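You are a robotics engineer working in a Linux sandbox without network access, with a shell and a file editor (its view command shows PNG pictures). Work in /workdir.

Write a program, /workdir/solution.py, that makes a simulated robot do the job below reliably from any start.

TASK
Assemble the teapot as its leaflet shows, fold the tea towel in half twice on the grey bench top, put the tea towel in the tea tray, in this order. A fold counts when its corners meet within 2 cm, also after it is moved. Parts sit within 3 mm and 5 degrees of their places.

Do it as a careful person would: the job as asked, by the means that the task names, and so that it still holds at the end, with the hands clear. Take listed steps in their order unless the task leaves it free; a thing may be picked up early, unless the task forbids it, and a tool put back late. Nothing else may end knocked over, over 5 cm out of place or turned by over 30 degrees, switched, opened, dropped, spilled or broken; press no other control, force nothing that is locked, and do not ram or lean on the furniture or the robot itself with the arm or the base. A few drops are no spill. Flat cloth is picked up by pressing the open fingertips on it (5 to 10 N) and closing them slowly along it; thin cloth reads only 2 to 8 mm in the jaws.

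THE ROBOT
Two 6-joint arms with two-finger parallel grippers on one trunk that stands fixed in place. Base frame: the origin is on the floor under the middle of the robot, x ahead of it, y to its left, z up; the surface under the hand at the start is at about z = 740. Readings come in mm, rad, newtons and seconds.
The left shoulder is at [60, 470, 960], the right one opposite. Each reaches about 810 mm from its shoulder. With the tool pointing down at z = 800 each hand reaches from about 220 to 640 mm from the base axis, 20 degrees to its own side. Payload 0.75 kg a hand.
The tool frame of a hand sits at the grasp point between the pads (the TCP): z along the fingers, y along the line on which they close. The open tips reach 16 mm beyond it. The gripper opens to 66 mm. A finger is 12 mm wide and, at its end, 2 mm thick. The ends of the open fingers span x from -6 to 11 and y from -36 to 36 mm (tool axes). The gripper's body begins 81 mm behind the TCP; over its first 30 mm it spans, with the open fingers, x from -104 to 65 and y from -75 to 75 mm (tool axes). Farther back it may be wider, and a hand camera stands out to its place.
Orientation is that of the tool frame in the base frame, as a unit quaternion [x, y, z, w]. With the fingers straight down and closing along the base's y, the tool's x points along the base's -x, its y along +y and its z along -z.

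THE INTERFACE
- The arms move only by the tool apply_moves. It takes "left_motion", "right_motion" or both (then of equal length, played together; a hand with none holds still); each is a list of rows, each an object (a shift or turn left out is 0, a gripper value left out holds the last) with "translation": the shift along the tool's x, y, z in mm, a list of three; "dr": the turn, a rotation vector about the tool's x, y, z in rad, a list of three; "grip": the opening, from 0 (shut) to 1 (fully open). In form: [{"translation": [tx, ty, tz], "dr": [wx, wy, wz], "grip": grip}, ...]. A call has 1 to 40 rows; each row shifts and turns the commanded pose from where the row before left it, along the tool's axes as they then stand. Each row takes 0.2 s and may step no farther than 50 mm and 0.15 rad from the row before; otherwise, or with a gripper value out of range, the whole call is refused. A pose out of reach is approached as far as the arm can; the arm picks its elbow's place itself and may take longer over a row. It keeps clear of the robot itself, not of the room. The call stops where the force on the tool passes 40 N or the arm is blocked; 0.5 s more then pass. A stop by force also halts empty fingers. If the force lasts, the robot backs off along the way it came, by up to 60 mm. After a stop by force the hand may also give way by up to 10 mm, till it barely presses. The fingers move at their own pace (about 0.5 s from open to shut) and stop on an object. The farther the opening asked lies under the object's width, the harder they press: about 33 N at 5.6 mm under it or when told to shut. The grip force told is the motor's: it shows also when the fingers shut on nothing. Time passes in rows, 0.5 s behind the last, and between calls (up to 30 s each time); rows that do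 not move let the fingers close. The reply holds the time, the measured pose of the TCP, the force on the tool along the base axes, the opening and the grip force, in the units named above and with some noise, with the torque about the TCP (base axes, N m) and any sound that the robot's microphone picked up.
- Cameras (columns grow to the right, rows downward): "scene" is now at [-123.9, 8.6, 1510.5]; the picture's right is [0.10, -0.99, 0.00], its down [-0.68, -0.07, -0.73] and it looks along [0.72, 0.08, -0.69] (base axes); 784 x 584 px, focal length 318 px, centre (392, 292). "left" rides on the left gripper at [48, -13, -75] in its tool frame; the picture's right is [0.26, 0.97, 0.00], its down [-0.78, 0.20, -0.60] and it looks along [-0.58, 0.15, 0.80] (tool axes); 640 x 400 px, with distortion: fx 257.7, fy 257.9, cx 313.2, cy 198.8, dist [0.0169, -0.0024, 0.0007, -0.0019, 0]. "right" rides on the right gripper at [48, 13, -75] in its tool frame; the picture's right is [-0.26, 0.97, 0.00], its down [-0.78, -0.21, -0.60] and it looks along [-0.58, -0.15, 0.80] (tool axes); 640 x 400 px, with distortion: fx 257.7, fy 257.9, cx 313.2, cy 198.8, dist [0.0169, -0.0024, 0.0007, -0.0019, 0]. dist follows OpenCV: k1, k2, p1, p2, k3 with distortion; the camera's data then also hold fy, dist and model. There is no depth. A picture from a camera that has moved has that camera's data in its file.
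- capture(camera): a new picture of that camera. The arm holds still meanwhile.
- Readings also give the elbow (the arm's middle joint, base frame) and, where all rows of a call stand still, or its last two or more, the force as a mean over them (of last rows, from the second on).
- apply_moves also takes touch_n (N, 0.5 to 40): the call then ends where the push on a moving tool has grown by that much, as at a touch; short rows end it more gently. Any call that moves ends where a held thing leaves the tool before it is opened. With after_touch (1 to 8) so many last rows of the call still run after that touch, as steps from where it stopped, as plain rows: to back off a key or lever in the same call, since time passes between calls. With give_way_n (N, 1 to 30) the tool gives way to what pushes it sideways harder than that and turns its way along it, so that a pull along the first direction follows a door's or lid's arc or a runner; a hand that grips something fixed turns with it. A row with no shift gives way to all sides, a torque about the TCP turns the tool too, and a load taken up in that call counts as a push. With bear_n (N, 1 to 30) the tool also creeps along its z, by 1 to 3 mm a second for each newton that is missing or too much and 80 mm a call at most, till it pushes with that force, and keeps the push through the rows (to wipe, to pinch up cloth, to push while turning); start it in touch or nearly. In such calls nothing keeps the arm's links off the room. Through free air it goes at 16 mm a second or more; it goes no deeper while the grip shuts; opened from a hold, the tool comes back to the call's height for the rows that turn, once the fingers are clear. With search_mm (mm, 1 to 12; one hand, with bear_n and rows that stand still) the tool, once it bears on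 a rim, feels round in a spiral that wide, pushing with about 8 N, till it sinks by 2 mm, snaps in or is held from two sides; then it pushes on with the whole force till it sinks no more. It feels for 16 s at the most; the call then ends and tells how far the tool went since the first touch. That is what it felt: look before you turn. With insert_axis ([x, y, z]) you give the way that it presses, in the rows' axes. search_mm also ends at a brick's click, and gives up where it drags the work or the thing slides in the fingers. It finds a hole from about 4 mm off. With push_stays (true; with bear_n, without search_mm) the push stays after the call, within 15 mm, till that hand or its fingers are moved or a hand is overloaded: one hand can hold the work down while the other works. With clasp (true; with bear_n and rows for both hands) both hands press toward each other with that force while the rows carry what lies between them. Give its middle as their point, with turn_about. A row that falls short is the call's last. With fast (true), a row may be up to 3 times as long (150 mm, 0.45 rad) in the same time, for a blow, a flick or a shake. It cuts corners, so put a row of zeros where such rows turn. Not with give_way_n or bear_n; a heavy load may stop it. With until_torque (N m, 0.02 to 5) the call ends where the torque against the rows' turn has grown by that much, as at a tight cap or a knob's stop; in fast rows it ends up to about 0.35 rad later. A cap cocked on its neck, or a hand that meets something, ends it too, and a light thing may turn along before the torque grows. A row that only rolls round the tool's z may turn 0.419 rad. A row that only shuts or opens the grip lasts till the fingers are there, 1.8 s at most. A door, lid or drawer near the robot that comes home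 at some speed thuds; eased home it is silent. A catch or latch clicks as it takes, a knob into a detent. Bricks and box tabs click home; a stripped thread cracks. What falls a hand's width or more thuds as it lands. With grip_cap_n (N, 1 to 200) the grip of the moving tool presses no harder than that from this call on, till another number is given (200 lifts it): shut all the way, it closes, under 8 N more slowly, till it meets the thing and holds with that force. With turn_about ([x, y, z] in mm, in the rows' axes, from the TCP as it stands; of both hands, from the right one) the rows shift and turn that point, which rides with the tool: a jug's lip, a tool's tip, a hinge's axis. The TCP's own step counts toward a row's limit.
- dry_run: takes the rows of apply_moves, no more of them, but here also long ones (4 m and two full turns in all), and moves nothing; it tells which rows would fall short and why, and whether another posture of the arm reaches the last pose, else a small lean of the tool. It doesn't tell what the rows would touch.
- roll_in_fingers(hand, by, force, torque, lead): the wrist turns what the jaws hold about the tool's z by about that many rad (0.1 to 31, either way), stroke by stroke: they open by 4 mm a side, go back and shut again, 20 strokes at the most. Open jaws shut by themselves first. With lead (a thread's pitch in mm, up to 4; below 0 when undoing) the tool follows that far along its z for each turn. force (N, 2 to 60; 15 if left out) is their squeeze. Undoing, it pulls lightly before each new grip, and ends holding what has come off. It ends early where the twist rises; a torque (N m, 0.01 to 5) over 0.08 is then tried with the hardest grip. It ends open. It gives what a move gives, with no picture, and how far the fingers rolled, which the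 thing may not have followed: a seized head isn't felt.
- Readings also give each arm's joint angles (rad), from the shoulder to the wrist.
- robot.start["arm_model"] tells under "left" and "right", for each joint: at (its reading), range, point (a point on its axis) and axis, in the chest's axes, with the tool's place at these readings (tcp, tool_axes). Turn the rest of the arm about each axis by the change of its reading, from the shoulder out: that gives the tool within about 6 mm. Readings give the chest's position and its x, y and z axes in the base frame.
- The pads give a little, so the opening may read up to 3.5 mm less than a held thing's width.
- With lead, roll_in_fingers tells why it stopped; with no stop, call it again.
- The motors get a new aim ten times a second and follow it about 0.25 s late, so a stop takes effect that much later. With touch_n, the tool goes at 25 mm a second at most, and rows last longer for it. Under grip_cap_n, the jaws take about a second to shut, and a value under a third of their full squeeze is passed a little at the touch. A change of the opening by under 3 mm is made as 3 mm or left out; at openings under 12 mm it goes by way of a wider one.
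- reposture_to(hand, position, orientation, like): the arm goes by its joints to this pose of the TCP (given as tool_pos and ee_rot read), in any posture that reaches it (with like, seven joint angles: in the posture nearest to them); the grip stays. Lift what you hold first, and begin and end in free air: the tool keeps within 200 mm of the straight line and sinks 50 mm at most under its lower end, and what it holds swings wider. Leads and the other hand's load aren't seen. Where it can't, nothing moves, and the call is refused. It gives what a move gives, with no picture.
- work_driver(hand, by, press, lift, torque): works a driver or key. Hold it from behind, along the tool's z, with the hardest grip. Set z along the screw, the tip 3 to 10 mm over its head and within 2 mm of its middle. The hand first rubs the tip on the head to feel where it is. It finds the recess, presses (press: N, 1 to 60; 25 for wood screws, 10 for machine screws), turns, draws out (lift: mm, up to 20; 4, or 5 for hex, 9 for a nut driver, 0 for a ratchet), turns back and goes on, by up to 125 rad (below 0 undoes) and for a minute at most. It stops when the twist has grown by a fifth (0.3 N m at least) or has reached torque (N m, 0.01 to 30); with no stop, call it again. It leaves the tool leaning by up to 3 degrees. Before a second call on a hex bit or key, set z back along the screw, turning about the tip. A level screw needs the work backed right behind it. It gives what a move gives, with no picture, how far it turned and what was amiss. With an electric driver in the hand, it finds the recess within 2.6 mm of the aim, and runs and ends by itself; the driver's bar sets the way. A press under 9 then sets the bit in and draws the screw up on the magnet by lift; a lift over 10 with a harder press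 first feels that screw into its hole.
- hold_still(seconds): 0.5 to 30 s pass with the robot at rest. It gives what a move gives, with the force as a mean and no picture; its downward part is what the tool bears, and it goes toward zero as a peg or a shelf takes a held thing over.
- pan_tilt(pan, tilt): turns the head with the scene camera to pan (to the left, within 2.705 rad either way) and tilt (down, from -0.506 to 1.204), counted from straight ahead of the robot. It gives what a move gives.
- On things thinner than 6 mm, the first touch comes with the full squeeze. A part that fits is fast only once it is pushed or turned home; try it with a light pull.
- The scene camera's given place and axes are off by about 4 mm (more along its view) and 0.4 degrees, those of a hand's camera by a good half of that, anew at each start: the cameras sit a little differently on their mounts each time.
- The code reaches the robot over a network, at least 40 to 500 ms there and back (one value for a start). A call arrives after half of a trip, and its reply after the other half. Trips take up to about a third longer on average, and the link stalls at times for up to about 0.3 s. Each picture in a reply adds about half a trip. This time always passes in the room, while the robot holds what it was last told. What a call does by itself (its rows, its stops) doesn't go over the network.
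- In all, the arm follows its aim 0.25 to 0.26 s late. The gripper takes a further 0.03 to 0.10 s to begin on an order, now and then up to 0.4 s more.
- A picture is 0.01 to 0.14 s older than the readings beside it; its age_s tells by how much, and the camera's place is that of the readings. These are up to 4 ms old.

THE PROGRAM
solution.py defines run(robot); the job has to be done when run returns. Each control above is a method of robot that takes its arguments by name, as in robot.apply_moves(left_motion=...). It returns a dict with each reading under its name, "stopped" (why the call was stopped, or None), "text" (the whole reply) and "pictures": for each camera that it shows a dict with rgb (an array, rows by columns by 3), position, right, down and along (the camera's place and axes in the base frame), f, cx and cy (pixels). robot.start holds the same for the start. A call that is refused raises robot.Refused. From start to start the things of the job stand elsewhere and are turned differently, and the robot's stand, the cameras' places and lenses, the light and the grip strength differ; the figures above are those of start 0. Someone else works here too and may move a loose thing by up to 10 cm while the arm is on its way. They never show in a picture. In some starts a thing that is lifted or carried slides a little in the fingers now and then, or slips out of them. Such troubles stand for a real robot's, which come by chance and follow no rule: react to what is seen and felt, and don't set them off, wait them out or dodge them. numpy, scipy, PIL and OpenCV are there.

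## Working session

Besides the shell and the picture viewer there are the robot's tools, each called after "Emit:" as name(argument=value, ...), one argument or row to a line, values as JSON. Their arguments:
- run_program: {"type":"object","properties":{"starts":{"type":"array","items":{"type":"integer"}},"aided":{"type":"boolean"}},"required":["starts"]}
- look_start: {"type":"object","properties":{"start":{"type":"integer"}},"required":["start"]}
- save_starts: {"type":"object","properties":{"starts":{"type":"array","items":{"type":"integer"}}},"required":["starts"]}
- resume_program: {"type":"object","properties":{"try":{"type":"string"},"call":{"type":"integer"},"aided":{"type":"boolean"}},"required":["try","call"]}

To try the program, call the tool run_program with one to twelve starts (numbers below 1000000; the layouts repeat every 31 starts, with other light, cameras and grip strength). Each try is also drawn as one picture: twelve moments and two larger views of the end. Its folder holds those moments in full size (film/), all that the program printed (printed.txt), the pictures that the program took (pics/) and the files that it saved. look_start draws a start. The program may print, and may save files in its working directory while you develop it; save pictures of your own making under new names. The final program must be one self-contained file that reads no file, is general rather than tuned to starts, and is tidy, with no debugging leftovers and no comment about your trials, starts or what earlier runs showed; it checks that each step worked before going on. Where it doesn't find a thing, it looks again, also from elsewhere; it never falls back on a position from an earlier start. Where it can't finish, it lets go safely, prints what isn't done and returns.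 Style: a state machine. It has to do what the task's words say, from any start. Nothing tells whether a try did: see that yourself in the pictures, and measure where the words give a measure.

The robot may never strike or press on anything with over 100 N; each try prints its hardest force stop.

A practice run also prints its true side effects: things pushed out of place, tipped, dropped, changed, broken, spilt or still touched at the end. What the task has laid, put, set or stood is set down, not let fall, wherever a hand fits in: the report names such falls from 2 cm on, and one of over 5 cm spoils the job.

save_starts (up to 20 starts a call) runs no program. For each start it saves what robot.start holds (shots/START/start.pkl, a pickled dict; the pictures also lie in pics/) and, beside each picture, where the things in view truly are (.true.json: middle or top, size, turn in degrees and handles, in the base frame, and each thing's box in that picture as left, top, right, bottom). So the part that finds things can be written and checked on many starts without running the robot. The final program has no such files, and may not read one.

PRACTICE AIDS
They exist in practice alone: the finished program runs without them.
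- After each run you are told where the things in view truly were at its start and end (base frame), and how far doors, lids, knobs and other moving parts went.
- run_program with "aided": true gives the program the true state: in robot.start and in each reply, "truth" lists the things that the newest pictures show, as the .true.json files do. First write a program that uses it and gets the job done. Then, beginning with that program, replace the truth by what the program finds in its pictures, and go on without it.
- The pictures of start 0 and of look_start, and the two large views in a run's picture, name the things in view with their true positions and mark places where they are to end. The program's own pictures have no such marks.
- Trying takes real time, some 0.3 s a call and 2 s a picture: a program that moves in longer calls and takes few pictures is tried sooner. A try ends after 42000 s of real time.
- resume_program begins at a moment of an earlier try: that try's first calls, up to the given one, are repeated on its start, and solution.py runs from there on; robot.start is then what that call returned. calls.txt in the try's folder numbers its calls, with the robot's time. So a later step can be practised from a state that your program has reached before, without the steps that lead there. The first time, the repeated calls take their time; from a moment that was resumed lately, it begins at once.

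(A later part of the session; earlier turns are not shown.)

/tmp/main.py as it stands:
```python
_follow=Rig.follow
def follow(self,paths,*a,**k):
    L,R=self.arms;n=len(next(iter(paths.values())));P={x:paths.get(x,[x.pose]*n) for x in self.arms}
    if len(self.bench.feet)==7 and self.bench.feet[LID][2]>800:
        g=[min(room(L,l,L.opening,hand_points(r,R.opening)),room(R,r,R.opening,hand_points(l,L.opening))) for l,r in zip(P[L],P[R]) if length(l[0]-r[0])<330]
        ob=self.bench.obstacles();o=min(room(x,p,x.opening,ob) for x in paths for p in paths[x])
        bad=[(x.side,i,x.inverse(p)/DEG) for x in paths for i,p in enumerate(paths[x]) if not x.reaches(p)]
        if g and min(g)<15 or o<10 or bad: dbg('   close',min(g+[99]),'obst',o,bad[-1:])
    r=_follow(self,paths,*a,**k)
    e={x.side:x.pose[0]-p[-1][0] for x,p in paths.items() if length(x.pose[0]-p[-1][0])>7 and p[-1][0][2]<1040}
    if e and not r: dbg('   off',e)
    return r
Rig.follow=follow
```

```bash
cd /workdir && cat src/00_head.py src/10_arm.py src/70_worker.py
```

```text
"""Assemble the teapot, fold the tea towel twice and lay it in the tea tray.

Lengths are in mm and angles in rad, in the robot's base frame unless said otherwise.
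"""
from collections import namedtuple
from contextlib import suppress
from itertools import product, takewhile

import cv2
import numpy as np
from scipy.optimize import least_squares
from scipy.spatial import cKDTree
from scipy.spatial.transform import Rotation

DEG = np.pi / 180
BENCH = 740.0
UP = np.array([0.0, 0.0, 1.0])


class StepFailed(Exception):
    """A step did not come out as it should."""


def rot(vector):
    return Rotation.from_rotvec(vector).as_matrix()


def rot_y(angle):
    c, s = np.cos(angle), np.sin(angle)
    return np.array([[c, 0, s], [0, 1, 0], [-s, 0, c]])


def rot_z(angle):
    c, s = np.cos(angle), np.sin(angle)
    return np.array([[c, -s, 0], [s, c, 0], [0, 0, 1]])


def rotvec(matrix):
    return Rotation.from_matrix(matrix).as_rotvec()


def length(vector):
    return np.linalg.norm(vector, axis=-1)


def unit(vector):
    return vector / (length(vector)[..., None] + 1e-12)


def at_height(point, z):
    return np.array([point[0], point[1], z], float)


def bearing(vector):
    return np.arctan2(vector[1], vector[0])


def direction(angle):
    return np.array([np.cos(angle), np.sin(angle), 0.0])


def wrap(angle, period=2 * np.pi):
    return (angle + period / 2) % period - period / 2
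# ---------------------------------------------------------------- arms

UPPER_ARM, FOREARM, HAND = 305.85, 300.0, 199.7
MAX_OPENING = 66.0
FINGERTIP = np.array([3.5, 0.0, 16.0])
TOOL_DOWN = np.diag([-1.0, 1.0, -1.0])
CAMERA_MOUNT = {"left": ([47.72, -12.53, -76.33], [-0.5437, -0.4186, 1.2640]),
                "right": ([48.93, 12.48, -74.88], [-0.4482, -0.5821, 1.7588])}


class Arm:
    """Kinematics, calibration and friction state of one arm. A pose is (point, axes)."""

    def __init__(self, side):
        self.side = side
        self.sign = 1 if side == "left" else -1
        self.shoulder = self.given_shoulder = np.array([60.0, 470.0 * self.sign, 960.0])
        self.stand = np.eye(3)      # how the arm is tilted on its shoulder
        self.mount = (np.array(CAMERA_MOUNT[side][0]), rot(CAMERA_MOUNT[side][1]))
        self.joints = np.zeros(6)   # as the motors read them
        self.offset = np.zeros(6)   # true angle minus reading
        self.slack = np.zeros(6)    # where each aim stands in its friction band, -1 to 1
        self.opening = MAX_OPENING
        self.force = self.moment = np.zeros(3)

    def chain(self, q):
        """Elbow, wrist, TCP and tool axes at the joint angles q."""
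        upper = self.stand @ rot_z(q[0]) @ rot_y(q[1])
        fore = upper @ rot_y(q[2])
        axes = fore @ rot_z(q[3]) @ rot_y(q[4]) @ rot_z(q[5])
        elbow = self.shoulder + UPPER_ARM * upper[:, 2]
        wrist = elbow + FOREARM * fore[:, 2]
        return elbow, wrist, wrist + HAND * axes[:, 2], axes

    def forward(self, q):
        return self.chain(q)[2:]

    def inverse(self, pose):
        return self.angles((pose[0] - self.shoulder) @ self.stand, self.stand.T @ pose[1])

    @staticmethod
    def angles(point, axes):
        """The joint angles for a pose given in the shoulder's frame."""
        wrist = point - HAND * axes[:, 2]
        cosine = (wrist @ wrist - UPPER_ARM ** 2 - FOREARM ** 2) / (2 * UPPER_ARM * FOREARM)
        elbow = np.arccos(np.clip(cosine, -1, 1))
        waist = bearing(wrist)
        shoulder = (np.arctan2(length(wrist[:2]), wrist[2])
                    - np.arctan2(FOREARM * np.sin(elbow), UPPER_ARM + FOREARM * np.cos(elbow)))
        rest = (rot_z(waist) @ rot_y(shoulder + elbow)).T @ axes
        twist = wrap(np.arctan2(rest[1, 2], rest[0, 2]), np.pi)
        rest = rot_z(-twist) @ rest
        return np.array([waist, shoulder, elbow, twist,
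                         np.arctan2(rest[0, 2], rest[2, 2]), np.arctan2(rest[1, 0], rest[1, 1])])

    def reaches(self, pose):
        """Whether the pose keeps clear of the joints' ends and of a straight elbow or wrist."""
        q = self.inverse(pose) / DEG
        return (q[1] < 79.3 and 27 < q[2] < 158 and abs(q[3]) < 75 and 11 < q[4] < 115 and abs(q[5]) < 166
                and length((pose[0] - self.shoulder)[:2]) > 165)

    @property
    def pose(self):
        return self.forward(self.joints + self.offset)

    def facing(self, point, lean=0.0, roll=0.0):
        """Tool axes pointing down at a point, leaning away from the shoulder."""
        return rot_z(bearing(point - self.shoulder)) @ rot_y(-lean) @ rot_z(roll) @ TOOL_DOWN

    @staticmethod
    def friction(q):
        """Sag under gravity and half the width of the friction band, for each joint."""
        fore, hand = np.sin(q[1] + q[2]), np.sin(q[1] + q[2] + q[4])
        load = np.sin(q[1]) + 0.76 * fore + 0.19 * hand
        sag = np.array([0, 14.2 * load, 9.2 * fore, 0, 5.2 * hand, 0])
        band = np.array([2.2, 4.3 + 6.6 * abs(load), 5.5, 2.1, 2.6, 2.1])
        return sag / 1000, band / 1000

    def aim(self, q, slack):
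        sag, band = self.friction(q)
        return q - sag + slack * band

    def aims(self, path):
        """Joint aims that take the tool along the path, beginning with the present aim."""
        q, slack = self.joints, self.slack
        aims = [self.aim(q, slack)]
        for index, pose in enumerate(path):
            goal = self.inverse(pose) - self.offset
            ahead = np.clip(slack + (goal - q) / 0.0005, -1, 1)
            if index == 0:
                aims.append(self.aim(q, slack + 0.8 * (ahead - slack)))
            q, slack = goal, ahead
            aims.append(self.aim(q, slack))
        return np.array(aims)

    def read(self, reply, aim=None):
        """Take in the readings, and work out where the last aim stands in the friction band."""
        side = self.side
        axes = Rotation.from_quat(reply[side + "_ee_rot"]).as_matrix()
        self.joints = self.angles(reply[side + "_tool_pos"] - self.given_shoulder, axes)
        self.opening = reply[side + "_gripper_width"]
        self.force = np.array(reply[side + "_ft_force"])
        self.moment = np.array(reply[side + "_moment"])
        if aim is not None:
            sag, band = self.friction(self.joints)
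            self.slack = np.clip((aim - self.joints + sag) / band, -1, 1)

    def line(self, goal, step=30.0, start=None, count=None):
        """Poses along a straight line; the hand turns the way that its wrist allows."""
        point, axes = start = start or self.pose
        change = self.inverse(goal) - self.inverse(start)
        yaw = rotvec(goal[1] @ axes.T)[2]
        yaw += 2 * np.pi * np.round((change[0] - change[5] - yaw) / (2 * np.pi))
        rest = rotvec(rot_z(-yaw) @ goal[1] @ axes.T)
        turn = abs(yaw) + length(rest)
        count = count or int(np.ceil(max(length(goal[0] - point) / step, turn / min(0.12, step / 150), 1)))
        return [(point + (goal[0] - point) * t, rot_z(yaw * t) @ rot(rest * t) @ axes)
                for t in np.arange(1, count + 1) / count]


def tips_of(pose):
    return pose[0] + pose[1] @ FINGERTIP


def tips_at(point, axes):
    return point - axes @ FINGERTIP, axes


def raised(pose, height):
    return pose[0] + height * UP, pose[1]


def in_step(ways):
    """Each arm's poses, regrouped as goals that hold one pose for every arm."""
    return [dict(zip(ways, poses)) for poses in zip(*ways.values())]


def rows_between(poses):
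    return [{"translation": (a[1].T @ (b[0] - a[0])).tolist(), "dr": rotvec(a[1].T @ b[1]).tolist()}
            for a, b in zip(poses, poses[1:])]


class Rig:
    """The robot's motions, in true poses."""

    def __init__(self, robot):
        self.robot = robot
        self.left, self.right = self.arms = Arm("left"), Arm("right")
        for arm in self.arms:
            arm.read(robot.start)

    def play(self, rows, aims=None, **options):
        """One call of apply_moves. Returns whether it ended at a touch that was asked for."""
        reply = self.robot.apply_moves(**{arm.side + "_motion": rows[arm] for arm in rows}, **options)
        dbg_reply(reply, rows, options)  #DBG
        stopped = reply["stopped"]
        for arm in self.arms:
            arm.read(reply, (aims or {}).get(arm))
            if stopped and arm in rows:
                arm.read(reply, arm.joints)
        if stopped and "as much as was asked" not in stopped:
            raise StepFailed(stopped)
        return bool(stopped)

    def follow(self, paths, rest=2, **options):
        """Move the arms together along paths of equal length, then let them come to rest."""
        aims = {arm: arm.aims(path) for arm, path in paths.items()}
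        parts = 1
        for arm in aims:
            rows = rows_between([arm.forward(q) for q in aims[arm]])
            parts = np.maximum(parts, [max(length(np.array(row["translation"])) / 46,
                                           length(np.array(row["dr"])) / 0.14) for row in rows])
        rows = {}
        for arm, coarse in aims.items():
            fine = [coarse[0]]
            for a, b, n in zip(coarse, coarse[1:], np.ceil(parts).astype(int)):
                fine += [a + (b - a) * (k + 1) / n for k in range(n)]
            aims[arm] = fine[1:] + fine[-1:] * rest
            rows[arm] = rows_between([arm.forward(q) for q in fine]) + [{}] * rest
        for first in range(0, len(rows[arm]), 40):
            batch = slice(first, first + 40)
            if self.play({arm: rows[arm][batch] for arm in rows},
                         {arm: aims[arm][batch][-1] for arm in rows}, **options):
                return True
        return False

    def move(self, arm, *poses, step=30.0, **options):
        """Move one arm in straight lines through the poses."""
        path = [arm.pose]
        for pose in poses:
            path += arm.line(pose, step, path[-1])
        return self.follow({arm: path[1:]}, **options)

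    def together(self, *goals, step=30.0):
        """Move the arms in step through the goals, each of which holds a pose for every arm."""
        paths = {arm: [arm.pose] for arm in goals[0]}
        for goal in goals:
            count = max(len(arm.line(goal[arm], step, path[-1])) for arm, path in paths.items())
            for arm, path in paths.items():
                path += arm.line(goal[arm], start=path[-1], count=count)
        self.follow({arm: path[1:] for arm, path in paths.items()})

    def shift(self, arm, by, **options):
        point, axes = arm.pose
        return self.move(arm, (point + by, axes), **options)

    def settle(self, arm, pose, tolerance=1.0, step=15.0):
        """Move to the pose and correct until the readings agree with it."""
        for _ in range(5):
            if length(arm.pose[0] - pose[0]) < tolerance:
                break
            self.move(arm, pose, step=step)

    def press(self, arms, force):
        """Sink in short steps until each hand pushes down with this force; the arms are stiffer close in."""
        for _ in range(14):
            steps = {arm: -UP * max(length((arm.pose[0] - arm.shoulder)[:2]) / 280, 1.2)
                     for arm in arms if arm.force[2] < force}
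            if not steps:
                return
            self.play({arm: [{"translation": (step @ arm.pose[1]).tolist()}, {}, {}] for arm, step in steps.items()})
        raise StepFailed("the fingers found nothing to press on")

    def stroke(self, shifts, openings):
        """Shift each hand evenly while its jaws go through these openings."""
        self.play({arm: [{"translation": (shift @ arm.pose[1] / len(openings)).tolist(), "grip": opening / MAX_OPENING}
                         for opening in openings] + [{}, {}] for arm, shift in shifts.items()})

    def grip(self, arms, *openings, **options):
        """Take the jaws through these openings, in mm."""
        rows = [{"grip": float(np.clip(opening / MAX_OPENING, 0, 1))} for opening in openings] + [{}]
        self.play({arm: rows for arm in arms}, **options)
# ---------------------------------------------------------------- looking and getting about

class Worker(Rig):
    """The robot with its cameras and what it knows of the bench."""

    def __init__(self, robot):
        super().__init__(robot)
        self.bench = Bench()
        self.scene_error = np.zeros(6)

    def picture(self, camera):
        return self.robot.capture(camera=camera)["pictures"][camera]

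    def hand_view(self, arm):
        return dbg_view(self.picture(arm.side), arm)  #DBG
        return View(self.picture(arm.side), arm)

    def overview(self, attempt=0):
        """The bench in the scene camera, with the hands out of the way and the head turned anew at each attempt."""
        self.park(*self.arms)
        self.robot.pan_tilt(pan=(0.05, 0.35, -0.15)[attempt % 3], tilt=0.88)
        view = View(self.picture("scene"))
        view.correct(self.scene_error)
        self.bench.read_flat_things(view)
        return view

    def travel(self, arm, goal, part=None, load=None, step=35.0):
        others = [hand_points(other.pose, other.opening) for other in self.arms if other is not arm]
        self.follow({arm: route(arm, goal, np.concatenate([self.bench.obstacles(part), *others]), load, step)})

    def park(self, *arms):
        """Take the hands up and aside, out of the scene camera's way."""
        ways = {}
        for arm in arms:
            point = np.array([230, 660 * arm.sign, 1060.0])
            if length(arm.pose[0] - point) > 30:
                lift = np.clip(1000 - arm.pose[0][2], 0, 120)
                back = 0.25 * at_height(arm.shoulder - arm.pose[0], 0) * (length(arm.shoulder - arm.pose[0]) > 450)
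                high = at_height(arm.pose[0] + back, max(arm.pose[0][2], 1030))
                ways[arm] = raised(arm.pose, lift), (high, arm.facing(high)), (point, arm.facing(point))
        if ways:
            self.together(*in_step(ways), step=40)

    def survey_pictures(self, arm, targets, swing):
        """Pictures of each target from two sides, with the joint angles at which they were taken."""
        shots = []
        for index, target in enumerate(targets):
            for side, least in ((1, 25), (-1, 50))[::(-1) ** index]:
                heading = bearing(target - arm.shoulder) + side * swing
                for slant in range(least, 70, 5):
                    axes = tool_axes(heading, min(slant - 25, 25) * DEG)
                    eye = at_height(target, 1010) - direction(heading) * (1010 - target[2]) * np.tan(slant * DEG)
                    pose = eye - axes @ arm.mount[0], axes
                    clear_of_arm = length((eye - arm.shoulder)[:2]) > 165
                    if clear_of_arm and arm.reaches(pose) and room(arm, pose, MAX_OPENING, self.bench.obstacles()) > 40:
                        self.travel(arm, pose)
                        shots.append((self.picture(arm.side), arm.joints))
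                        break
        self.park(arm)
        return shots

    def feel_bench(self, arm):
        """Touch down lightly at spots far apart; returns the joint angles and the height at each."""
        obstacles = self.bench.obstacles()
        poses = [tips_at(spot, arm.facing(spot)) for spot in self.bench.open_spots(60)]
        poses = [pose for pose in poses if arm.reaches(raised(pose, 60)) and arm.reaches(pose)
                 and room(arm, pose, MAX_OPENING, obstacles) > 20]
        touches, visited = [], [arm.shoulder * [1, 2, 1]]
        for _ in range(min(4, len(poses))):
            pose = max(poses, key=lambda pose: length(pose[0] - visited).min())
            self.travel(arm, raised(pose, 30))
            self.move(arm, raised(pose, 5), step=5)
            self.press([arm], 8)
            dbg("touch", arm.side, tips_of(pose), tips_of(arm.pose) - tips_of(pose), arm.force)  #DBG
            touches.append((arm, arm.joints, tips_of(pose)[2]))
            visited.append(pose[0])
            self.move(arm, raised(pose, 30), step=10)
        self.park(arm)
        return touches

    def survey(self, attempt):
        """Find everything, and calibrate both arms on the parts."""
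        self.grip(self.arms, MAX_OPENING)
        bench, scene = self.bench, self.overview(attempt)
        found = [scan(scene, part) for part in PARTS]
        missing = [s.part.name for s in found if s.merit < GOOD_MATCH]
        missing += [name for name in ("towel", "tray", "leaflet") if getattr(bench, name) is None]
        if missing:
            raise StepFailed("not found: " + ", ".join(missing))
        bench.feet = {s.part: s.foot for s in found}
        bench.handle = handle_bearing(scene, bench.feet[TEAPOT])
        views = []
        for arm in self.arms:
            targets = sorted(bench.feet.values(), key=lambda foot: length(foot - arm.shoulder))[:3 + attempt]
            shots = self.survey_pictures(arm, targets, (35 - 20 * attempt) * DEG)
            if len(shots) < 3:
                raise StepFailed(f"too few places for the {arm.side} hand to look from")
            calibrate_mount(arm, [picture for picture, _ in shots])
            views += [View(picture, arm, joints) for picture, joints in shots]
        calibration = Calibration(self.arms, scene, found)
        calibration.add_views(views)
        for arm in self.arms:
            calibration.touches += self.feel_bench(arm)
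        calibration.adjust()
        dbg("cal", [(a.offset / DEG, a.shoulder - a.given_shoulder, rotvec(a.stand) / DEG) for a in self.arms], np.array([tips_of(a.forward(q + a.offset))[2] - z for a, q, z in calibration.touches]))  #DBG
        bench.feet, self.scene_error = calibration.feet, scene.error
        bench.read_flat_things(scene)
        dbg("handle", bench.handle / DEG - 360, [(p.name, f[:2]) for p, f in bench.feet.items()])  #DBG
```

```bash
cd /workdir && cat src/75_assembly.py src/80_cloth.py src/60_grasp.py
```

```text
# ---------------------------------------------------------------- assembling the teapot

class Assembly:
    """Puts the teapot together on its base, part by part."""

    def __init__(self, worker):
        self.worker, self.bench = worker, worker.bench
        self.built = [BASE]
        self.part = DISH            # the part in hand, or about to be taken
        self.arm = None             # the arm that handles it
        self.axes = None            # the tool's axes for taking it and for putting it down
        self.hold = None            # its foot and axes in the tool frame
        self.goal = None            # where it is to stand, unless that is its seat

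    @property
    def builder(self):
        return min(self.worker.arms, key=lambda arm: length(arm.shoulder - self.bench.feet[BASE]))

    @property
    def seat(self):
        fit = FITS[self.part]
        # The play in the seat is used to keep the stack over the middle of the base.
        socket, base = self.bench.feet[fit.socket if fit.socket in self.built else BASE], self.bench.feet[BASE]
        off = at_height(socket - base, 0)
        return at_height(socket - off * min(0.8 / (length(off) + 1e-6), 1), base[2] + fit.seat)

    @property
    def landmark(self):
        """The part by which the stack is best recognised."""
        return [part for part in self.built if part.radius > 40][-1]

    def sighting(self, view, part, reach, screens=None):
        poses = self.bench.poses
        return Sighting(view, part, poses[part], {**poses, **(screens or {})}).search(reach)

    def shift_stack(self, foot):
        shift = at_height(foot - self.bench.feet[self.landmark], 0)
        self.bench.feet.update({part: self.bench.feet[part] + shift for part in self.built})

    def look_for(self, scene, part):
        """Where the scene camera shows the part's foot: near its last place, or else anywhere on the bench."""
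        seen = self.sighting(scene, part, 3).refine()
        if seen.merit < GOOD_MATCH:
            seen = scan(scene, part, self.bench.feet[part][2] if part in self.built else BENCH)
        dbg("around", part.name, seen.merit, seen.foot, dbg_true(part))  #DBG
        if seen.merit < GOOD_MATCH:
            raise StepFailed(f"the {part.name} is not to be seen")
        return seen.foot

    def find_stack(self, scene):
        self.shift_stack(self.look_for(scene, self.landmark))
        self.bench.handle = handle_bearing(scene, self.bench.feet[TEAPOT])

    def look_around(self, scene):
        """Find the loose parts and the stack anew."""
        for part in PARTS[len(self.built):]:
            foot = self.look_for(scene, part)
            if length(foot - self.seat) > 20:
                foot = Sighting(scene, part, (self.bench.on_top(foot), UPRIGHT)).search(3).refine().foot
            self.bench.feet[part] = foot
        self.find_stack(scene)

    def check_complete(self, scene):
        self.find_stack(scene)
        if length(self.look_for(scene, LID) - self.bench.feet[LID]) > 12:
            raise StepFailed("the lid is not on the teapot")

    def holds(self, arm, start, end, onto):
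        """The cost and the tool axes at both ends for taking the part from one place to another."""
        part, bench = self.part, self.bench
        around, beside = bench.obstacles(part, *(onto if start[2] > BENCH + 4 else [])), bench.obstacles(part, *onto)
        best = np.inf, None, None
        for lean in LEANS:
            if 2 * lean / DEG > best[0]:
                break
            across = bench.handle + np.array([90, -90]) * DEG if part is TEAPOT else None
            cost, pick = best_hold(arm, part, start, lean, around, across)
            if pick is not None:
                # With handle and spout in line with the robot, the teapot leaves most room beside it.
                favourite = -arm.sign * 90 * DEG if part is TEAPOT else None
                more, place = best_hold(arm, part, end, lean, beside, favourite=favourite)
                if cost + more < best[0]:
                    best = cost + more, pick, place
        return best

    def hemmed_in(self, part):
        """Whether the teapot, once it stands on the warmer, would leave the hand little room at this part."""
        foot, base = self.bench.feet[part], self.bench.feet[BASE]
        teapot = [base + FITS[TEAPOT].seat * UP + surface(TEAPOT, handle) for handle in (0, np.pi)]
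        obstacles = np.concatenate([self.bench.obstacles(part, TEAPOT), *teapot])
        return length(foot - base) < 220 and all(best_hold(self.builder, part, foot, lean, obstacles)[0] > 35
                                                 for lean in LEANS)

    def plan(self):
        """Choose the part, the arm and the hold: straight to the seat, or else to a spot that suits the builder."""
        bench, due = self.bench, PARTS[len(self.built)]
        self.part = next(filter(self.hemmed_in, (STRAINER, LID)), due) if due is TEAPOT else due
        self.arm, self.goal, foot, cost = self.builder, None, bench.feet[self.part], np.inf
        if self.part is due:
            cost, *self.axes = self.holds(self.arm, foot, self.seat, self.built)
            if cost < 100 or length(foot - self.seat) < 20 and cost < np.inf:
                return
        spots = [spot for spot in bench.open_spots(80, self.part)
                 if abs(spot[1]) < 250 and length(spot - bench.feet[BASE]) > 230]
        spots.sort(key=lambda spot: abs(length((spot - self.builder.shoulder)[:2]) - 520) + 0.1 * spot[0])
        giver = min(self.worker.arms, key=lambda arm: length(arm.shoulder - foot))
        for spot in spots:
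            first, *axes = self.holds(giver, foot, spot, [])
            if first < cost and self.holds(self.builder, spot, self.seat, self.built)[0] < min(cost, 120):
                self.arm, self.goal, self.axes = giver, spot, axes
                return
        if cost == np.inf:
            raise StepFailed(f"no hand can take the {self.part.name} to its place")

    def unseated_poses(self):
        """The ways in which the part may rest on the rim of its seat: level, or with one side sunk in."""
        depth = min(FITS[self.part].depth, 9)
        angle = depth / (2 * self.part.section[1, 0])
        return [(self.seat + depth * UP, UPRIGHT),
                *((self.seat + depth / 2 * UP, rot(angle * direction(k * 45 * DEG))) for k in range(8))]

    def find_part(self, reach):
        """The part as the hand's camera sees it, where it should be."""
        foot, view = self.bench.feet[self.part], self.worker.hand_view(self.arm)
        guesses = [((foot, UPRIGHT), 1)]
        if length((foot - self.seat)[:2]) < 20:
            guesses = [((self.seat, UPRIGHT), 1)] + [(pose, 0.9) for pose in self.unseated_poses()]
        seen = likeliest(view, self.part, guesses, reach, 25, self.bench.poses)
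        dbg("seen", self.part.name, seen.merit, seen.foot, seen.tilt / DEG, dbg_true(self.part))  #DBG
        if seen.merit < (FAIR_MATCH if length(seen.foot - foot) < 8 else GOOD_MATCH):
            raise StepFailed(f"the {self.part.name} is not where it was")
        self.bench.feet[self.part] = seen.foot
        return seen

    def holding(self):
        return self.hold is not None and self.arm.opening > max(FITS[self.part].width - 6, 1.0)

    def over_seat(self):
        """Whether the hand is where a part that left it would have dropped onto its seat."""
        point, axes = self.arm.pose
        return self.hold is not None and length((point + axes @ self.hold[0] - self.seat)[:2]) < 15

    def check_hold(self):
        """See that the part is in the fingers, and how far it has slid or swung in them."""
        if not self.holding():
            raise StepFailed(f"the {self.part.name} is not in the fingers")
        view = self.worker.hand_view(self.arm)
        seen, axes = as_held(view, self.part, self.hold), view.tool[1]
        dbg("hold", self.part.name, self.arm.opening, seen.merit, seen.foot, seen.tilt / DEG, (seen.foot - view.tool[0]) @ axes - self.hold[0], dbg_true(self.part))  #DBG
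        if seen.merit > FAIR_MATCH:
            self.hold = (seen.foot - view.tool[0]) @ axes, axes.T @ seen.axes
        return seen

    def pick(self):
        worker, arm, part, fit = self.worker, self.arm, self.part, FITS[self.part]
        dbg("plan", part.name, arm.side, self.goal, [(round(bearing(-a[:, 0]) / DEG), round(np.arccos(-a[2, 2]) / DEG)) for a in self.axes])  #DBG
        worker.park(*(other for other in worker.arms if other is not arm))
        worker.grip([arm], MAX_OPENING, grip_cap_n=fit.squeeze)
        worker.travel(arm, vantage(grasp_pose(arm, part, self.bench.feet[part], self.axes[0])))
        seen = self.find_part(30)
        grasp = grasp_pose(arm, part, seen.foot + fit.tips * (seen.axes[:, 2] - UP), self.axes[0])
        worker.grip([arm], fit.gap)
        worker.move(arm, raised(grasp, 25), raised(grasp, 15), step=12)
        worker.settle(arm, raised(grasp, 14), 1.5, 4)
        worker.settle(arm, grasp, 1.2, 4)
        worker.grip([arm], *np.linspace(fit.gap, fit.width, 4)[1:], 0, grip_cap_n=fit.squeeze)
        point, axes = arm.pose
        foot = (seen.foot - point) @ axes
        swing = np.cross(UP, seen.axes[:, 2]) @ axes[:, 1]
        self.hold = np.array([foot[0], -arm.sign * fit.aside, foot[2]]), rot_y(swing) @ axes.T
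        worker.shift(arm, (14 + fit.depth * (seen.foot[2] > BENCH + 4)) * UP, step=6)
        self.check_hold()

    def holding_at(self, foot):
        """The pose that has the held part upright with its foot at this point."""
        axes = self.axes[1]
        axes = rot(np.cross(axes @ self.hold[1][:, 2], UP)) @ axes
        return foot - axes @ self.hold[0], axes

    def carry_to(self, pose):
        load = self.hold[0] + surface(self.part, self.bench.handle) @ self.hold[1].T
        self.worker.travel(self.arm, pose, self.part, load, step=20)

    def carry(self):
        """Take the part over its seat, and see on the way whether the stack still stands where it did."""
        arm, fit = self.arm, FITS[self.part]
        above = raised(self.holding_at(self.seat), fit.depth + 20)
        back, aside = unit(at_height(above[1][:, 0], 0)), above[1][:, 1]
        obstacles = self.bench.obstacles(self.part)
        shifts = [30 * back + 30 * UP, 150 * back, 110 * aside + 40 * UP, -110 * aside + 40 * UP, 200 * back + 80 * UP]
        for shift in shifts[self.part is TEAPOT:]:
            pose = above[0] + shift, above[1]
            if arm.reaches(pose) and room(arm, pose, arm.opening, obstacles) > 15:
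                self.carry_to(pose)
                held = self.check_hold()
                seen = self.sighting(held.view, self.landmark, 30, {self.part: (held.foot, held.axes)}).refine()
                dbg("stack?", seen.merit, seen.share, seen.foot - self.bench.feet[self.landmark])  #DBG
                if seen.merit > 0.35:
                    if length(seen.foot - self.bench.feet[self.landmark]) > 3 or fit.socket is BASE:
                        self.shift_stack(seen.foot)
                    self.carry_to(raised(self.holding_at(self.seat), fit.depth + 20))
                    return
        raise StepFailed(f"the {self.landmark.name} is not where it was")

    def release(self, foot):
        worker, arm, fit = self.worker, self.arm, FITS[self.part]
        worker.grip([arm], fit.width + 4, min(fit.width + 14, MAX_OPENING))
        self.hold, self.bench.feet[self.part] = None, foot
        if self.part is TEAPOT:
            self.bench.handle += bearing(self.axes[1][:, 0]) - bearing(self.axes[0][:, 0])
        point, axes = arm.pose
        worker.shift(arm, 25 * UP, step=6)
        worker.grip([arm], MAX_OPENING)
        worker.move(arm, vantage((point + fit.aside * (0.5 * UP - arm.sign * axes[:, 1]), axes)))

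    def set_down(self):
        """Stand the part on the spot where the other hand takes it over."""
        self.carry_to(raised(self.holding_at(self.goal), 18))
        self.check_hold()
        self.worker.move(self.arm, self.holding_at(self.goal), step=4)
        self.release(self.goal)

    def put_back(self):
        """Stand the held part on the free spot that is nearest to where it came from."""
        bench, lean = self.bench, np.arccos(min(-self.axes[0][2, 2], 1))
        spots = sorted(bench.open_spots(self.part.radius + 40, self.part), key=lambda spot: length(spot - bench.feet[self.part]))
        for spot in spots:
            axes = best_hold(self.arm, self.part, spot, lean, bench.obstacles(self.part), [bearing(-self.axes[0][:, 0])])[1]
            if axes is not None:
                self.goal, self.axes[1] = spot, axes
                return self.set_down()
        raise StepFailed(f"there is no spot to put the {self.part.name} down")

    def insert(self):
        """Lower the part as far as the fingers may follow; if it rests on the rim, circle until it finds the mouth."""
        worker, arm, fit = self.worker, self.arm, FITS[self.part]
        for radius in (1.5, 3.0):
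            self.check_hold()
            point, axes = home = self.holding_at(self.seat)
            lowest = max(self.seat[2] + fit.depth - tips_of(home)[2] + 6 * abs(axes[2, 0]), 0)
            inside = max(fit.depth - 7, lowest)
            worker.settle(arm, raised(home, fit.depth + 3), 1.0, 5)
            worker.move(arm, raised(home, inside), step=2)
            dbg("lowered", arm.pose[0] - home[0] - inside * UP, inside, arm.force)  #DBG
            if arm.pose[0][2] - point[2] > inside + 2:
                worker.follow({arm: [(point + radius * min(4 - 4 * t, 1) * direction(6 * np.pi * t) + inside * UP, axes)
                                     for t in np.linspace(0, 1, 22)]})
                dbg("circled", arm.pose[0] - home[0] - inside * UP, arm.force)  #DBG
            if arm.pose[0][2] - point[2] < inside + 2.5:
                if inside > lowest:
                    worker.move(arm, raised(home, lowest), step=5)
                return self.release(self.seat)
            if radius > 2 and arm.pose[0][2] - point[2] < 14:
                return self.release(self.seat)
            worker.move(arm, raised(home, fit.depth + 8), step=4)
        raise StepFailed(f"the {self.part.name} does not go into its seat")

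    def check_seat(self):
        """Whether the part sits level in its seat; if so, it counts as built."""
        part, seen = self.part, self.find_part(14)
        dbg("SEATED", part.name, seen.merit, seen.foot - self.seat, seen.tilt / DEG, dbg_true(part), dbg_true(FITS[part].socket))  #DBG
        if seen.tilt > 2.5 * DEG or abs(seen.foot[2] - self.seat[2]) > 2 or length(seen.foot - self.seat) > 5:
            return False
        self.bench.feet[part] = at_height(seen.foot, self.seat[2])
        self.built.append(part)
        return True
# ---------------------------------------------------------------- seeing the towel

FLAT, STRIP, PACKET = (402.0, 282.0), (402.0, 134.0), (196.0, 136.0)


class Cloth(namedtuple("Cloth", "middle angle size")):
    """The towel as a rectangle. Seen along its angle, the first crease is its left side, the second its near end."""

    @property
    def along(self):
        return direction(self.angle)

    @property
    def across(self):
        return direction(self.angle + np.pi / 2)

    def point(self, along, across, height=0.0):
        return self.middle + along * self.along + across * self.across + height * UP

    def corner(self, along, across):
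        return self.point(along * self.size[0] / 2, across * self.size[1] / 2)

    def shifted(self, by):
        return self._replace(middle=self.middle + at_height(by, 0))

    def is_near(self, other, distance, angle):
        return length(self.middle - other.middle) < distance and abs(wrap(self.angle - other.angle)) < angle

    def clearance(self, points):
        """The distance to the nearest of the points; below zero where one lies under the cloth."""
        beyond = abs((points - self.middle) @ rot_z(self.angle))[:, :2] - np.array(self.size) / 2
        return (length(np.maximum(beyond, 0)) + np.minimum(beyond.max(1), 0)).min()


def redness(view, points):
    """How much the towel's red shows at a grid of points, from -1 to 1, and 0 where they are hidden."""
    shade = cv2.remap(view.colour[..., 1] - view.colour[..., 2], view.project(points).astype(np.float32), None,
                      cv2.INTER_LINEAR)
    return (np.clip(shade / 0.25 - 1, -1, 1) * view.shows(points)).astype(np.float32)


def towel_outline(view, height):
    """Points round the largest patch of the towel's colour, taken to lie at this height."""
    grid = np.mgrid[200:900:2, -680:680:2, height:height + 0.5][..., 0].transpose(1, 2, 0)
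    red = cv2.morphologyEx((redness(view, grid) > 0.2).astype(np.uint8), cv2.MORPH_OPEN, np.ones((3, 3)))
    outlines = cv2.findContours(cv2.morphologyEx(red, cv2.MORPH_CLOSE, np.ones((27, 27))), cv2.RETR_EXTERNAL,
                                cv2.CHAIN_APPROX_NONE)[0]
    if not outlines:
        raise StepFailed("the tea towel is not to be seen")
    columns, rows = max(outlines, key=cv2.contourArea)[:, 0].T
    return grid[rows, columns]


def find_towel(view, bench, angle):
    """The towel in the shape that its outline has, facing the nearer way to this angle."""
    floor = TRAY_FLOOR if inset(bench.tray, towel_outline(view, BENCH + 4).mean(0)) > 25 else BENCH
    points = towel_outline(view, floor + 4)[:, :2].astype(np.float32)
    middle, sides, turn = cv2.minAreaRect(points)
    turn = (turn + 90 * (sides[0] < sides[1])) * DEG
    filled = cv2.contourArea(points) / (np.prod(sides) + 1)
    dbg("SEE", np.array(middle), turn / DEG, np.array(sides), filled)  #DBG
    for size in (FLAT, STRIP, PACKET):
        cloth = Cloth(at_height(middle, floor + CLOTH), angle + wrap(turn - angle, np.pi), size)
        excess = np.sort(sides)[::-1] - size
        if size == FLAT and points[:, 0].min() < SIGHT_LINE[0, 0]:
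            hidden = np.clip(6 - excess[1], 0, 60)
            cloth, excess = cloth.shifted(-hidden / 2 * cloth.across), excess + [0, hidden]
        if filled > 0.8 and excess.min() > -25 and excess.max() < 45:
            return cloth
    raise StepFailed("the tea towel does not lie smooth")


def find_corner(view, cloth, along, across, reach=30, height=1.0, least=0.55):
    """The cloth moved so that this corner of it lies where the picture shows it."""
    deep, wide, margin = 20, 45, 12
    wedge = np.pad(np.ones((deep, wide), np.float32), (margin, 0), constant_values=-1)
    steps = np.mgrid[-reach - margin:reach + deep, -reach - margin:reach + wide].transpose(1, 2, 0) + 0.5
    inward = np.array([-along * cloth.along, -across * cloth.across])
    red = redness(view, cloth.corner(along, across) + height * UP + steps @ inward)
    _, merit, _, spot = cv2.minMaxLoc(cv2.matchTemplate(red, wedge, cv2.TM_CCORR) / wedge.size)
    best = cloth.shifted((np.array(spot[::-1]) - reach) @ inward)
    dbg_corner(merit, best, cloth, along, across)  #DBG
    if merit < least:
        raise StepFailed("a corner of the tea towel is not where it was")
    return best
# ---------------------------------------------------------------- holding the parts

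# tips: height of the fingertips' lower corners on the part; aside: their distance from its axis; width: what they close on;
# gap: their opening beforehand; squeeze in N; seat: height of its foot in the finished teapot;
# depth: how far it sinks into its seat; socket: the part that takes it.
Fit = namedtuple("Fit", "tips aside width gap squeeze seat depth socket")
FITS = {DISH: Fit(2.0, 0, 48.0, 64, 25, 6.0, 5, BASE),
        TEALIGHT: Fit(4.0, 0, 38.0, 54, 20, 10.0, 9, DISH),
        RING: Fit(27.0, 47.3, 3.4, 26, 25, 6.0, 7, BASE),
        TEAPOT: Fit(81.0, 0, 57.8, 66, 200, 45.0, 6, RING),
        STRAINER: Fit(53.0, 0, 58.0, 66, 20, 82.0, 55, TEAPOT),
        LID: Fit(16.0, 0, 17.4, 40, 20, 141.0, 8, STRAINER)}
LEANS = np.arange(0, 51, 5) * DEG


def grasp_pose(arm, part, foot, axes):
    fit = FITS[part]
    return tips_at(foot + (fit.tips + 6 * abs(axes[2, 0])) * UP + arm.sign * fit.aside * axes[:, 1], axes)


def vantage(pose):
    """The pose from which the hand's camera sees well what the hand would hold at the given pose."""
    point, axes = pose
    return point + at_height(-45 * axes[:, 2], 50) + 20 * unit(at_height(axes[:, 0], 0)), axes


def best_hold(arm, part, foot, lean, obstacles, headings=None, favourite=None):
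    """The handiest tool axes for a part at a place, with their cost; that is infinite if none will do."""
    straight = bearing(foot - arm.shoulder) if favourite is None else favourite
    best = np.inf, None
    for heading in straight + np.arange(-135, 136, 15) * DEG if headings is None else headings:
        pose = grasp_pose(arm, part, foot, tool_axes(heading, lean))
        poses = pose, vantage(pose), raised(pose, FITS[part].depth + 20)
        if all(map(arm.reaches, poses)):
            gap = min(room(arm, each, FITS[part].gap, obstacles) for each in poses[:2])
            cost = (lean + 0.2 * abs(wrap(heading - straight))) / DEG + 3 * max(20 - gap, 0)
            if gap > 4 and cost < best[0]:
                best = cost, pose[1]
    return best
```

```bash
cd /workdir; ls dev; cat dev/dbg.py; cat dev/mk.sh; cat dev/tw.py; cat dev/tw2.py; ls runs | tail -30
```

```text
a2.py
asm.py
ba.pkl
ba.py
benches.pkl
benches.py
c1.py
c2.py
c3.py
c4.py
c5.py
c6.py
c7.py
c8.py
c9.py
cal_t.py
cal_u.py
cam.py
cl.py
cloth1.py
clr_t.py
col.py
crop.py
d1.py
dbg.py
errfit.py
f1.py
fing1.py
fing2.py
fit_t.py
guard.py
h1.py
hand_t.py
hold_s.py
hold_t.py
kin.py
kin2.py
kin3.py
kin4.py
last.sh
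lay.py
lf.py
lg.sh
lib0.py
lib1.py
log.txt
m1.py
m2.py
m3.py
m4.py
m5.py
m6.py
m7.py
m8.py
m9.py
mark.py
mark_t.py
mk.sh
mont.py
ov.py
plan_a.py
plan_t.py
plot.py
prof.py
rep.py
sc.py
scan_t.py
seat_t.py
sheet.py
sol.py
stiff.py
survey0.py
t1.py
t2.py
tw.py
tw2.py
vw.py
import pickle, time
np.set_printoptions(precision=1, suppress=True, linewidth=220)
_LOG = []
_ST = {"t": 0.0, "n": 0, "truth": {}, "dump": []}


def dbg(*a):
    line = f"[{_ST['n']} {_ST['t']:.0f}] " + " ".join(f"{x:.2f}" if isinstance(x, (float, np.floating)) else str(x) for x in a)
    with open("log.txt", "a") as f:
        f.write(line + "\n")


def dbg_reply(r, rows, options):
    x = [l for l in r["text"].split("\n") if not l.startswith(("t:", "left_", "right_", "chest", "head")) and "joints allow" not in l and "as much as was asked" not in l]
    if x:
        dbg("TEXT", x)


def truth(name):
    return _ST["truth"].get(name)


def dbg_true(name):
    name = name if isinstance(name, str) else name.name.split()[-1]
    t = truth(name)
    if t is None:
        return ""
    if "own_corners" in t:
        c = np.array(t["own_corners"])
        d = lambda i, j: round(float(np.linalg.norm(c[i] - c[j])))
        return f"TRUE {c.astype(int).tolist()} top {t['top_z']} sides {length(np.array(t['corners']) - np.roll(t['corners'], 1, 0)).astype(int)} open {t['lies_open']} d01 {d(0,1)} d23 {d(2,3)} d03 {d(0,3)} d12 {d(1,2)} d02 {d(0,2)} d13 {d(1,3)} " + str({k: v for k, v in t.items() if k not in ('name', 'corners', 'own_corners', 'top_z', 'lies_open', 'centre')})
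    return f"TRUE {t.get('centre', t.get('top'))} z {t.get('foot_top_z')} tilt {t.get('tilt')}"


class Spy:
    def __init__(self, robot):
        self._r = robot
        self.start = robot.start
        self.Refused = robot.Refused
        self._note(robot.start)

    def _note(self, r):
        if r.get("t") is not None:
            _ST["t"] = r["t"]
        for t in r.get("truth") or []:
            _ST["truth"][t["name"].split()[-1] if t["name"] != "tea tray" else "teatray"] = t

    def __getattr__(self, name):
        def call(**k):
            r = getattr(self._r, name)(**k)
            _ST["n"] += 1
            self._note(r)
            return r
        return call


def dbg_view(pic, arm):
    import sys
    with open("views.pkl", "ab") as f:
        pickle.dump(dict(n=_ST["n"], tag=sys._getframe(2).f_code.co_name, pic=pic, side=arm.side, q=arm.joints, w=arm.opening, offset=arm.offset, shoulder=arm.shoulder, stand=arm.stand, mount=arm.mount, truth=dict(_ST["truth"])), f)
    return View(pic, arm)


def dbg_state(w):
    b = w.bench
    s = dict(arms=[dict(vars(a)) for a in w.arms], scene=w.scene_error, feet={p.name: f for p, f in b.feet.items()}, rest={k: v for k, v in vars(b).items() if k != "feet"})
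    pickle.dump(s, open(f"state{_ST['n']}.pkl", "wb"))


def dbg_restore(w):
    import base64
    S = pickle.loads(base64.b64decode(STATES))
    s = min(S, key=lambda s: sum(length(a.joints - d["joints"]) for a, d in zip(w.arms, s["arms"])) + abs(s.get("t", _ST["t"]) - _ST["t"]) / 100)
    for a, d in zip(w.arms, s["arms"]):
        vars(a).update({k: d[k] for k in ("offset", "shoulder", "stand", "mount", "slack") if k in d})
    if "scene" in s:
        w.scene_error = s["scene"]
        w.bench.feet = {p: s["feet"][p.name] for p in PARTS}
        vars(w.bench).update(s["rest"])
    return s


def dbg_job(j, state):
    w = j.worker; b = w.bench
    if state.__name__ in ("survey", "check_part", "hand_over", "seat_part"): return
    s = dict(arms=[dict(vars(a)) for a in w.arms], scene=w.scene_error, feet={p.name: f for p, f in b.feet.items()}, rest={k: v for k, v in vars(b).items() if k != "feet"},
             state=state.__name__, built=len(j.assembly.built), towel=j.towel and tuple(j.towel), goal=j.goal and tuple(j.goal), to_do=j.to_do, t=_ST["t"])
    pickle.dump(s, open(f"state{_ST['n']}.pkl", "wb"))


def dbg_run(robot):
    j = Job(Spy(robot))
    if robot.start["t"] > 5:
        s = dbg_restore(j.worker); j.assembly.built = PARTS[:s.get("built", 7)]; j.to_do = s.get("to_do", j.to_do[1:])
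        j.towel, j.goal = [s.get(k) and Cloth(*s[k]) for k in ("towel", "goal")]
        j.on_failure = j.let_go_of_towel if len(j.assembly.built) == 7 else j.look_for_parts
        j.survey = getattr(j, globals().get("BEGIN") or s.get("state", "look_at_towel"))
    if globals().get("END"):
        r = j.reached
        def reached(n):
            r(n)
            if n <= END: raise KeyboardInterrupt
        j.reached = reached
    try:
        j.run()
    except KeyboardInterrupt:
        pass


def dbg_corner(merit, best, cloth, along, across):
    t = truth("towel"); k = best.corner(along, across); near = ""
    if t:
        c = np.array(t["own_corners"]); near = ((c - k) @ rot_z(best.angle))[length(c - k) < 45].round(1).tolist()
    dbg("corner", along, across, merit, k, "moved", (k - cloth.corner(along, across))[:2], (best.angle - cloth.angle) / DEG, "true-seen", near)


def dbg_snap(w, cams, name):
    from PIL import Image
    for cam in cams.split():
        im = w.picture(cam)["rgb"]
        Image.fromarray(im if cam == "scene" else im[::-1, ::-1]).save(f"s{_ST['n']:03d}_{cam}_{name}.png")
    dbg(name, dbg_true("towel"), [(tips_of(a.pose), a.opening) for a in w.arms if a.pose[0][2] < 1020])
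# mk.sh "python settings" [states]
(cat dev/guard.py; echo "$1") > /tmp/main.py; shift; python build.py dev /tmp/main.py "$@"
python solution.py
import sys,re,glob,numpy as np
# towel gaps by stage, in the frame of the packet (along, across) relative to corner 1
for d in sys.argv[1:]:
    L=open(d+'/log.txt').read().split('\n');out=[];ang=None
    for l in L:
        m=re.search(r'fold place \S+ \[.*?\] \[.*?\] (\S+)',l)
        if m: ang=np.radians(float(m[1]))
        m=re.match(r'\[(\d+) \d+\] (\w+) .*?TRUE (\[\[.*?\]\]) top (\S+)',l)
        if m:
            c=np.array(eval(m[3]),float);D=np.linalg.norm(c[:,None]-c,axis=2)
            if D.max()<70:
                s=f'{m[2]}:{D.max():.0f}'
                if m[2] in('down','free'):
                    R=np.array([[np.cos(ang),-np.sin(ang)],[np.sin(ang),np.cos(ang)]]);s+=str(((c[[0,2,3],:2]-c[1,:2])@R).round().astype(int).tolist()).replace(' ','')
                out.append(s)
            elif D[0,1]<60 and m[2] in('see','scooped','top'): out.append(f'{m[2]}:{D[0,1]:.0f}/{D[2,3]:.0f}')
        if ' home ' in l and ang is not None: h=[round(float(x)) for x in re.findall(r'\((\S+?)\)',l)];out.append(str(h) if max(h)>10 else '')
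        if 'FAILED' in l and ang is not None: out.append('FAIL')
    print(d[5:],*out)
import sys,re,glob,numpy as np
# fold 2 in the packet's frame, relative to the tail corner at the first look
for d in sys.argv[1:]:
    L=open(d+'/log.txt').read().split('\n');ang=None;o=None
    print(d[5:])
    for l in L:
        m=re.search(r'fold place \S+ \[.*?\] (\[.*?\]) (\S+)',l)
        if m: ang=np.radians(float(m[2]));pl=m[1]+m[2]
        m=re.match(r'\[(\d+) \d+\] (near|down|open|free|see|low) .*?TRUE (\[\[.*?\]\]) top (\S+)',l)
        if m and (m[2]!='see' or o is not None):
            c=np.array(eval(m[3]),float)
            if o is None: o=np.r_[(c[0,:2]+c[1,:2])/2,740];print('   ',pl)
            R=np.array([[np.cos(ang),-np.sin(ang),0],[np.sin(ang),np.cos(ang),0],[0,0,1]])
            f=lambda p:str(((p-o)@R).round().astype(int).tolist()).replace(' ','')
            t=[np.array(eval(x)) for x in re.findall(r'array\((\[.*?\])\)',l)]
            D=np.linalg.norm(c[:,None]-c,axis=2).max()
            print('   ',m[2],'tail',f(c[:2].mean(0)),'top',f(c[2:].mean(0)),'tips',*[f(x) for x in t],'max %.0f'%D)
            if m[2]=='see': o=None
050_start42
050_start44
050_start58
051_start42
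052_start42
053_start42
054_start42
055_start31
055_start32
055_start33
055_start34
055_start38
055_start39
055_start40
055_start41
055_start43
055_start45
056_start34
057_start43
057_start46
057_start47
057_start48
057_start49
057_start50
057_start51
057_start52
057_start53
057_start54
057_start59
057_start60
```

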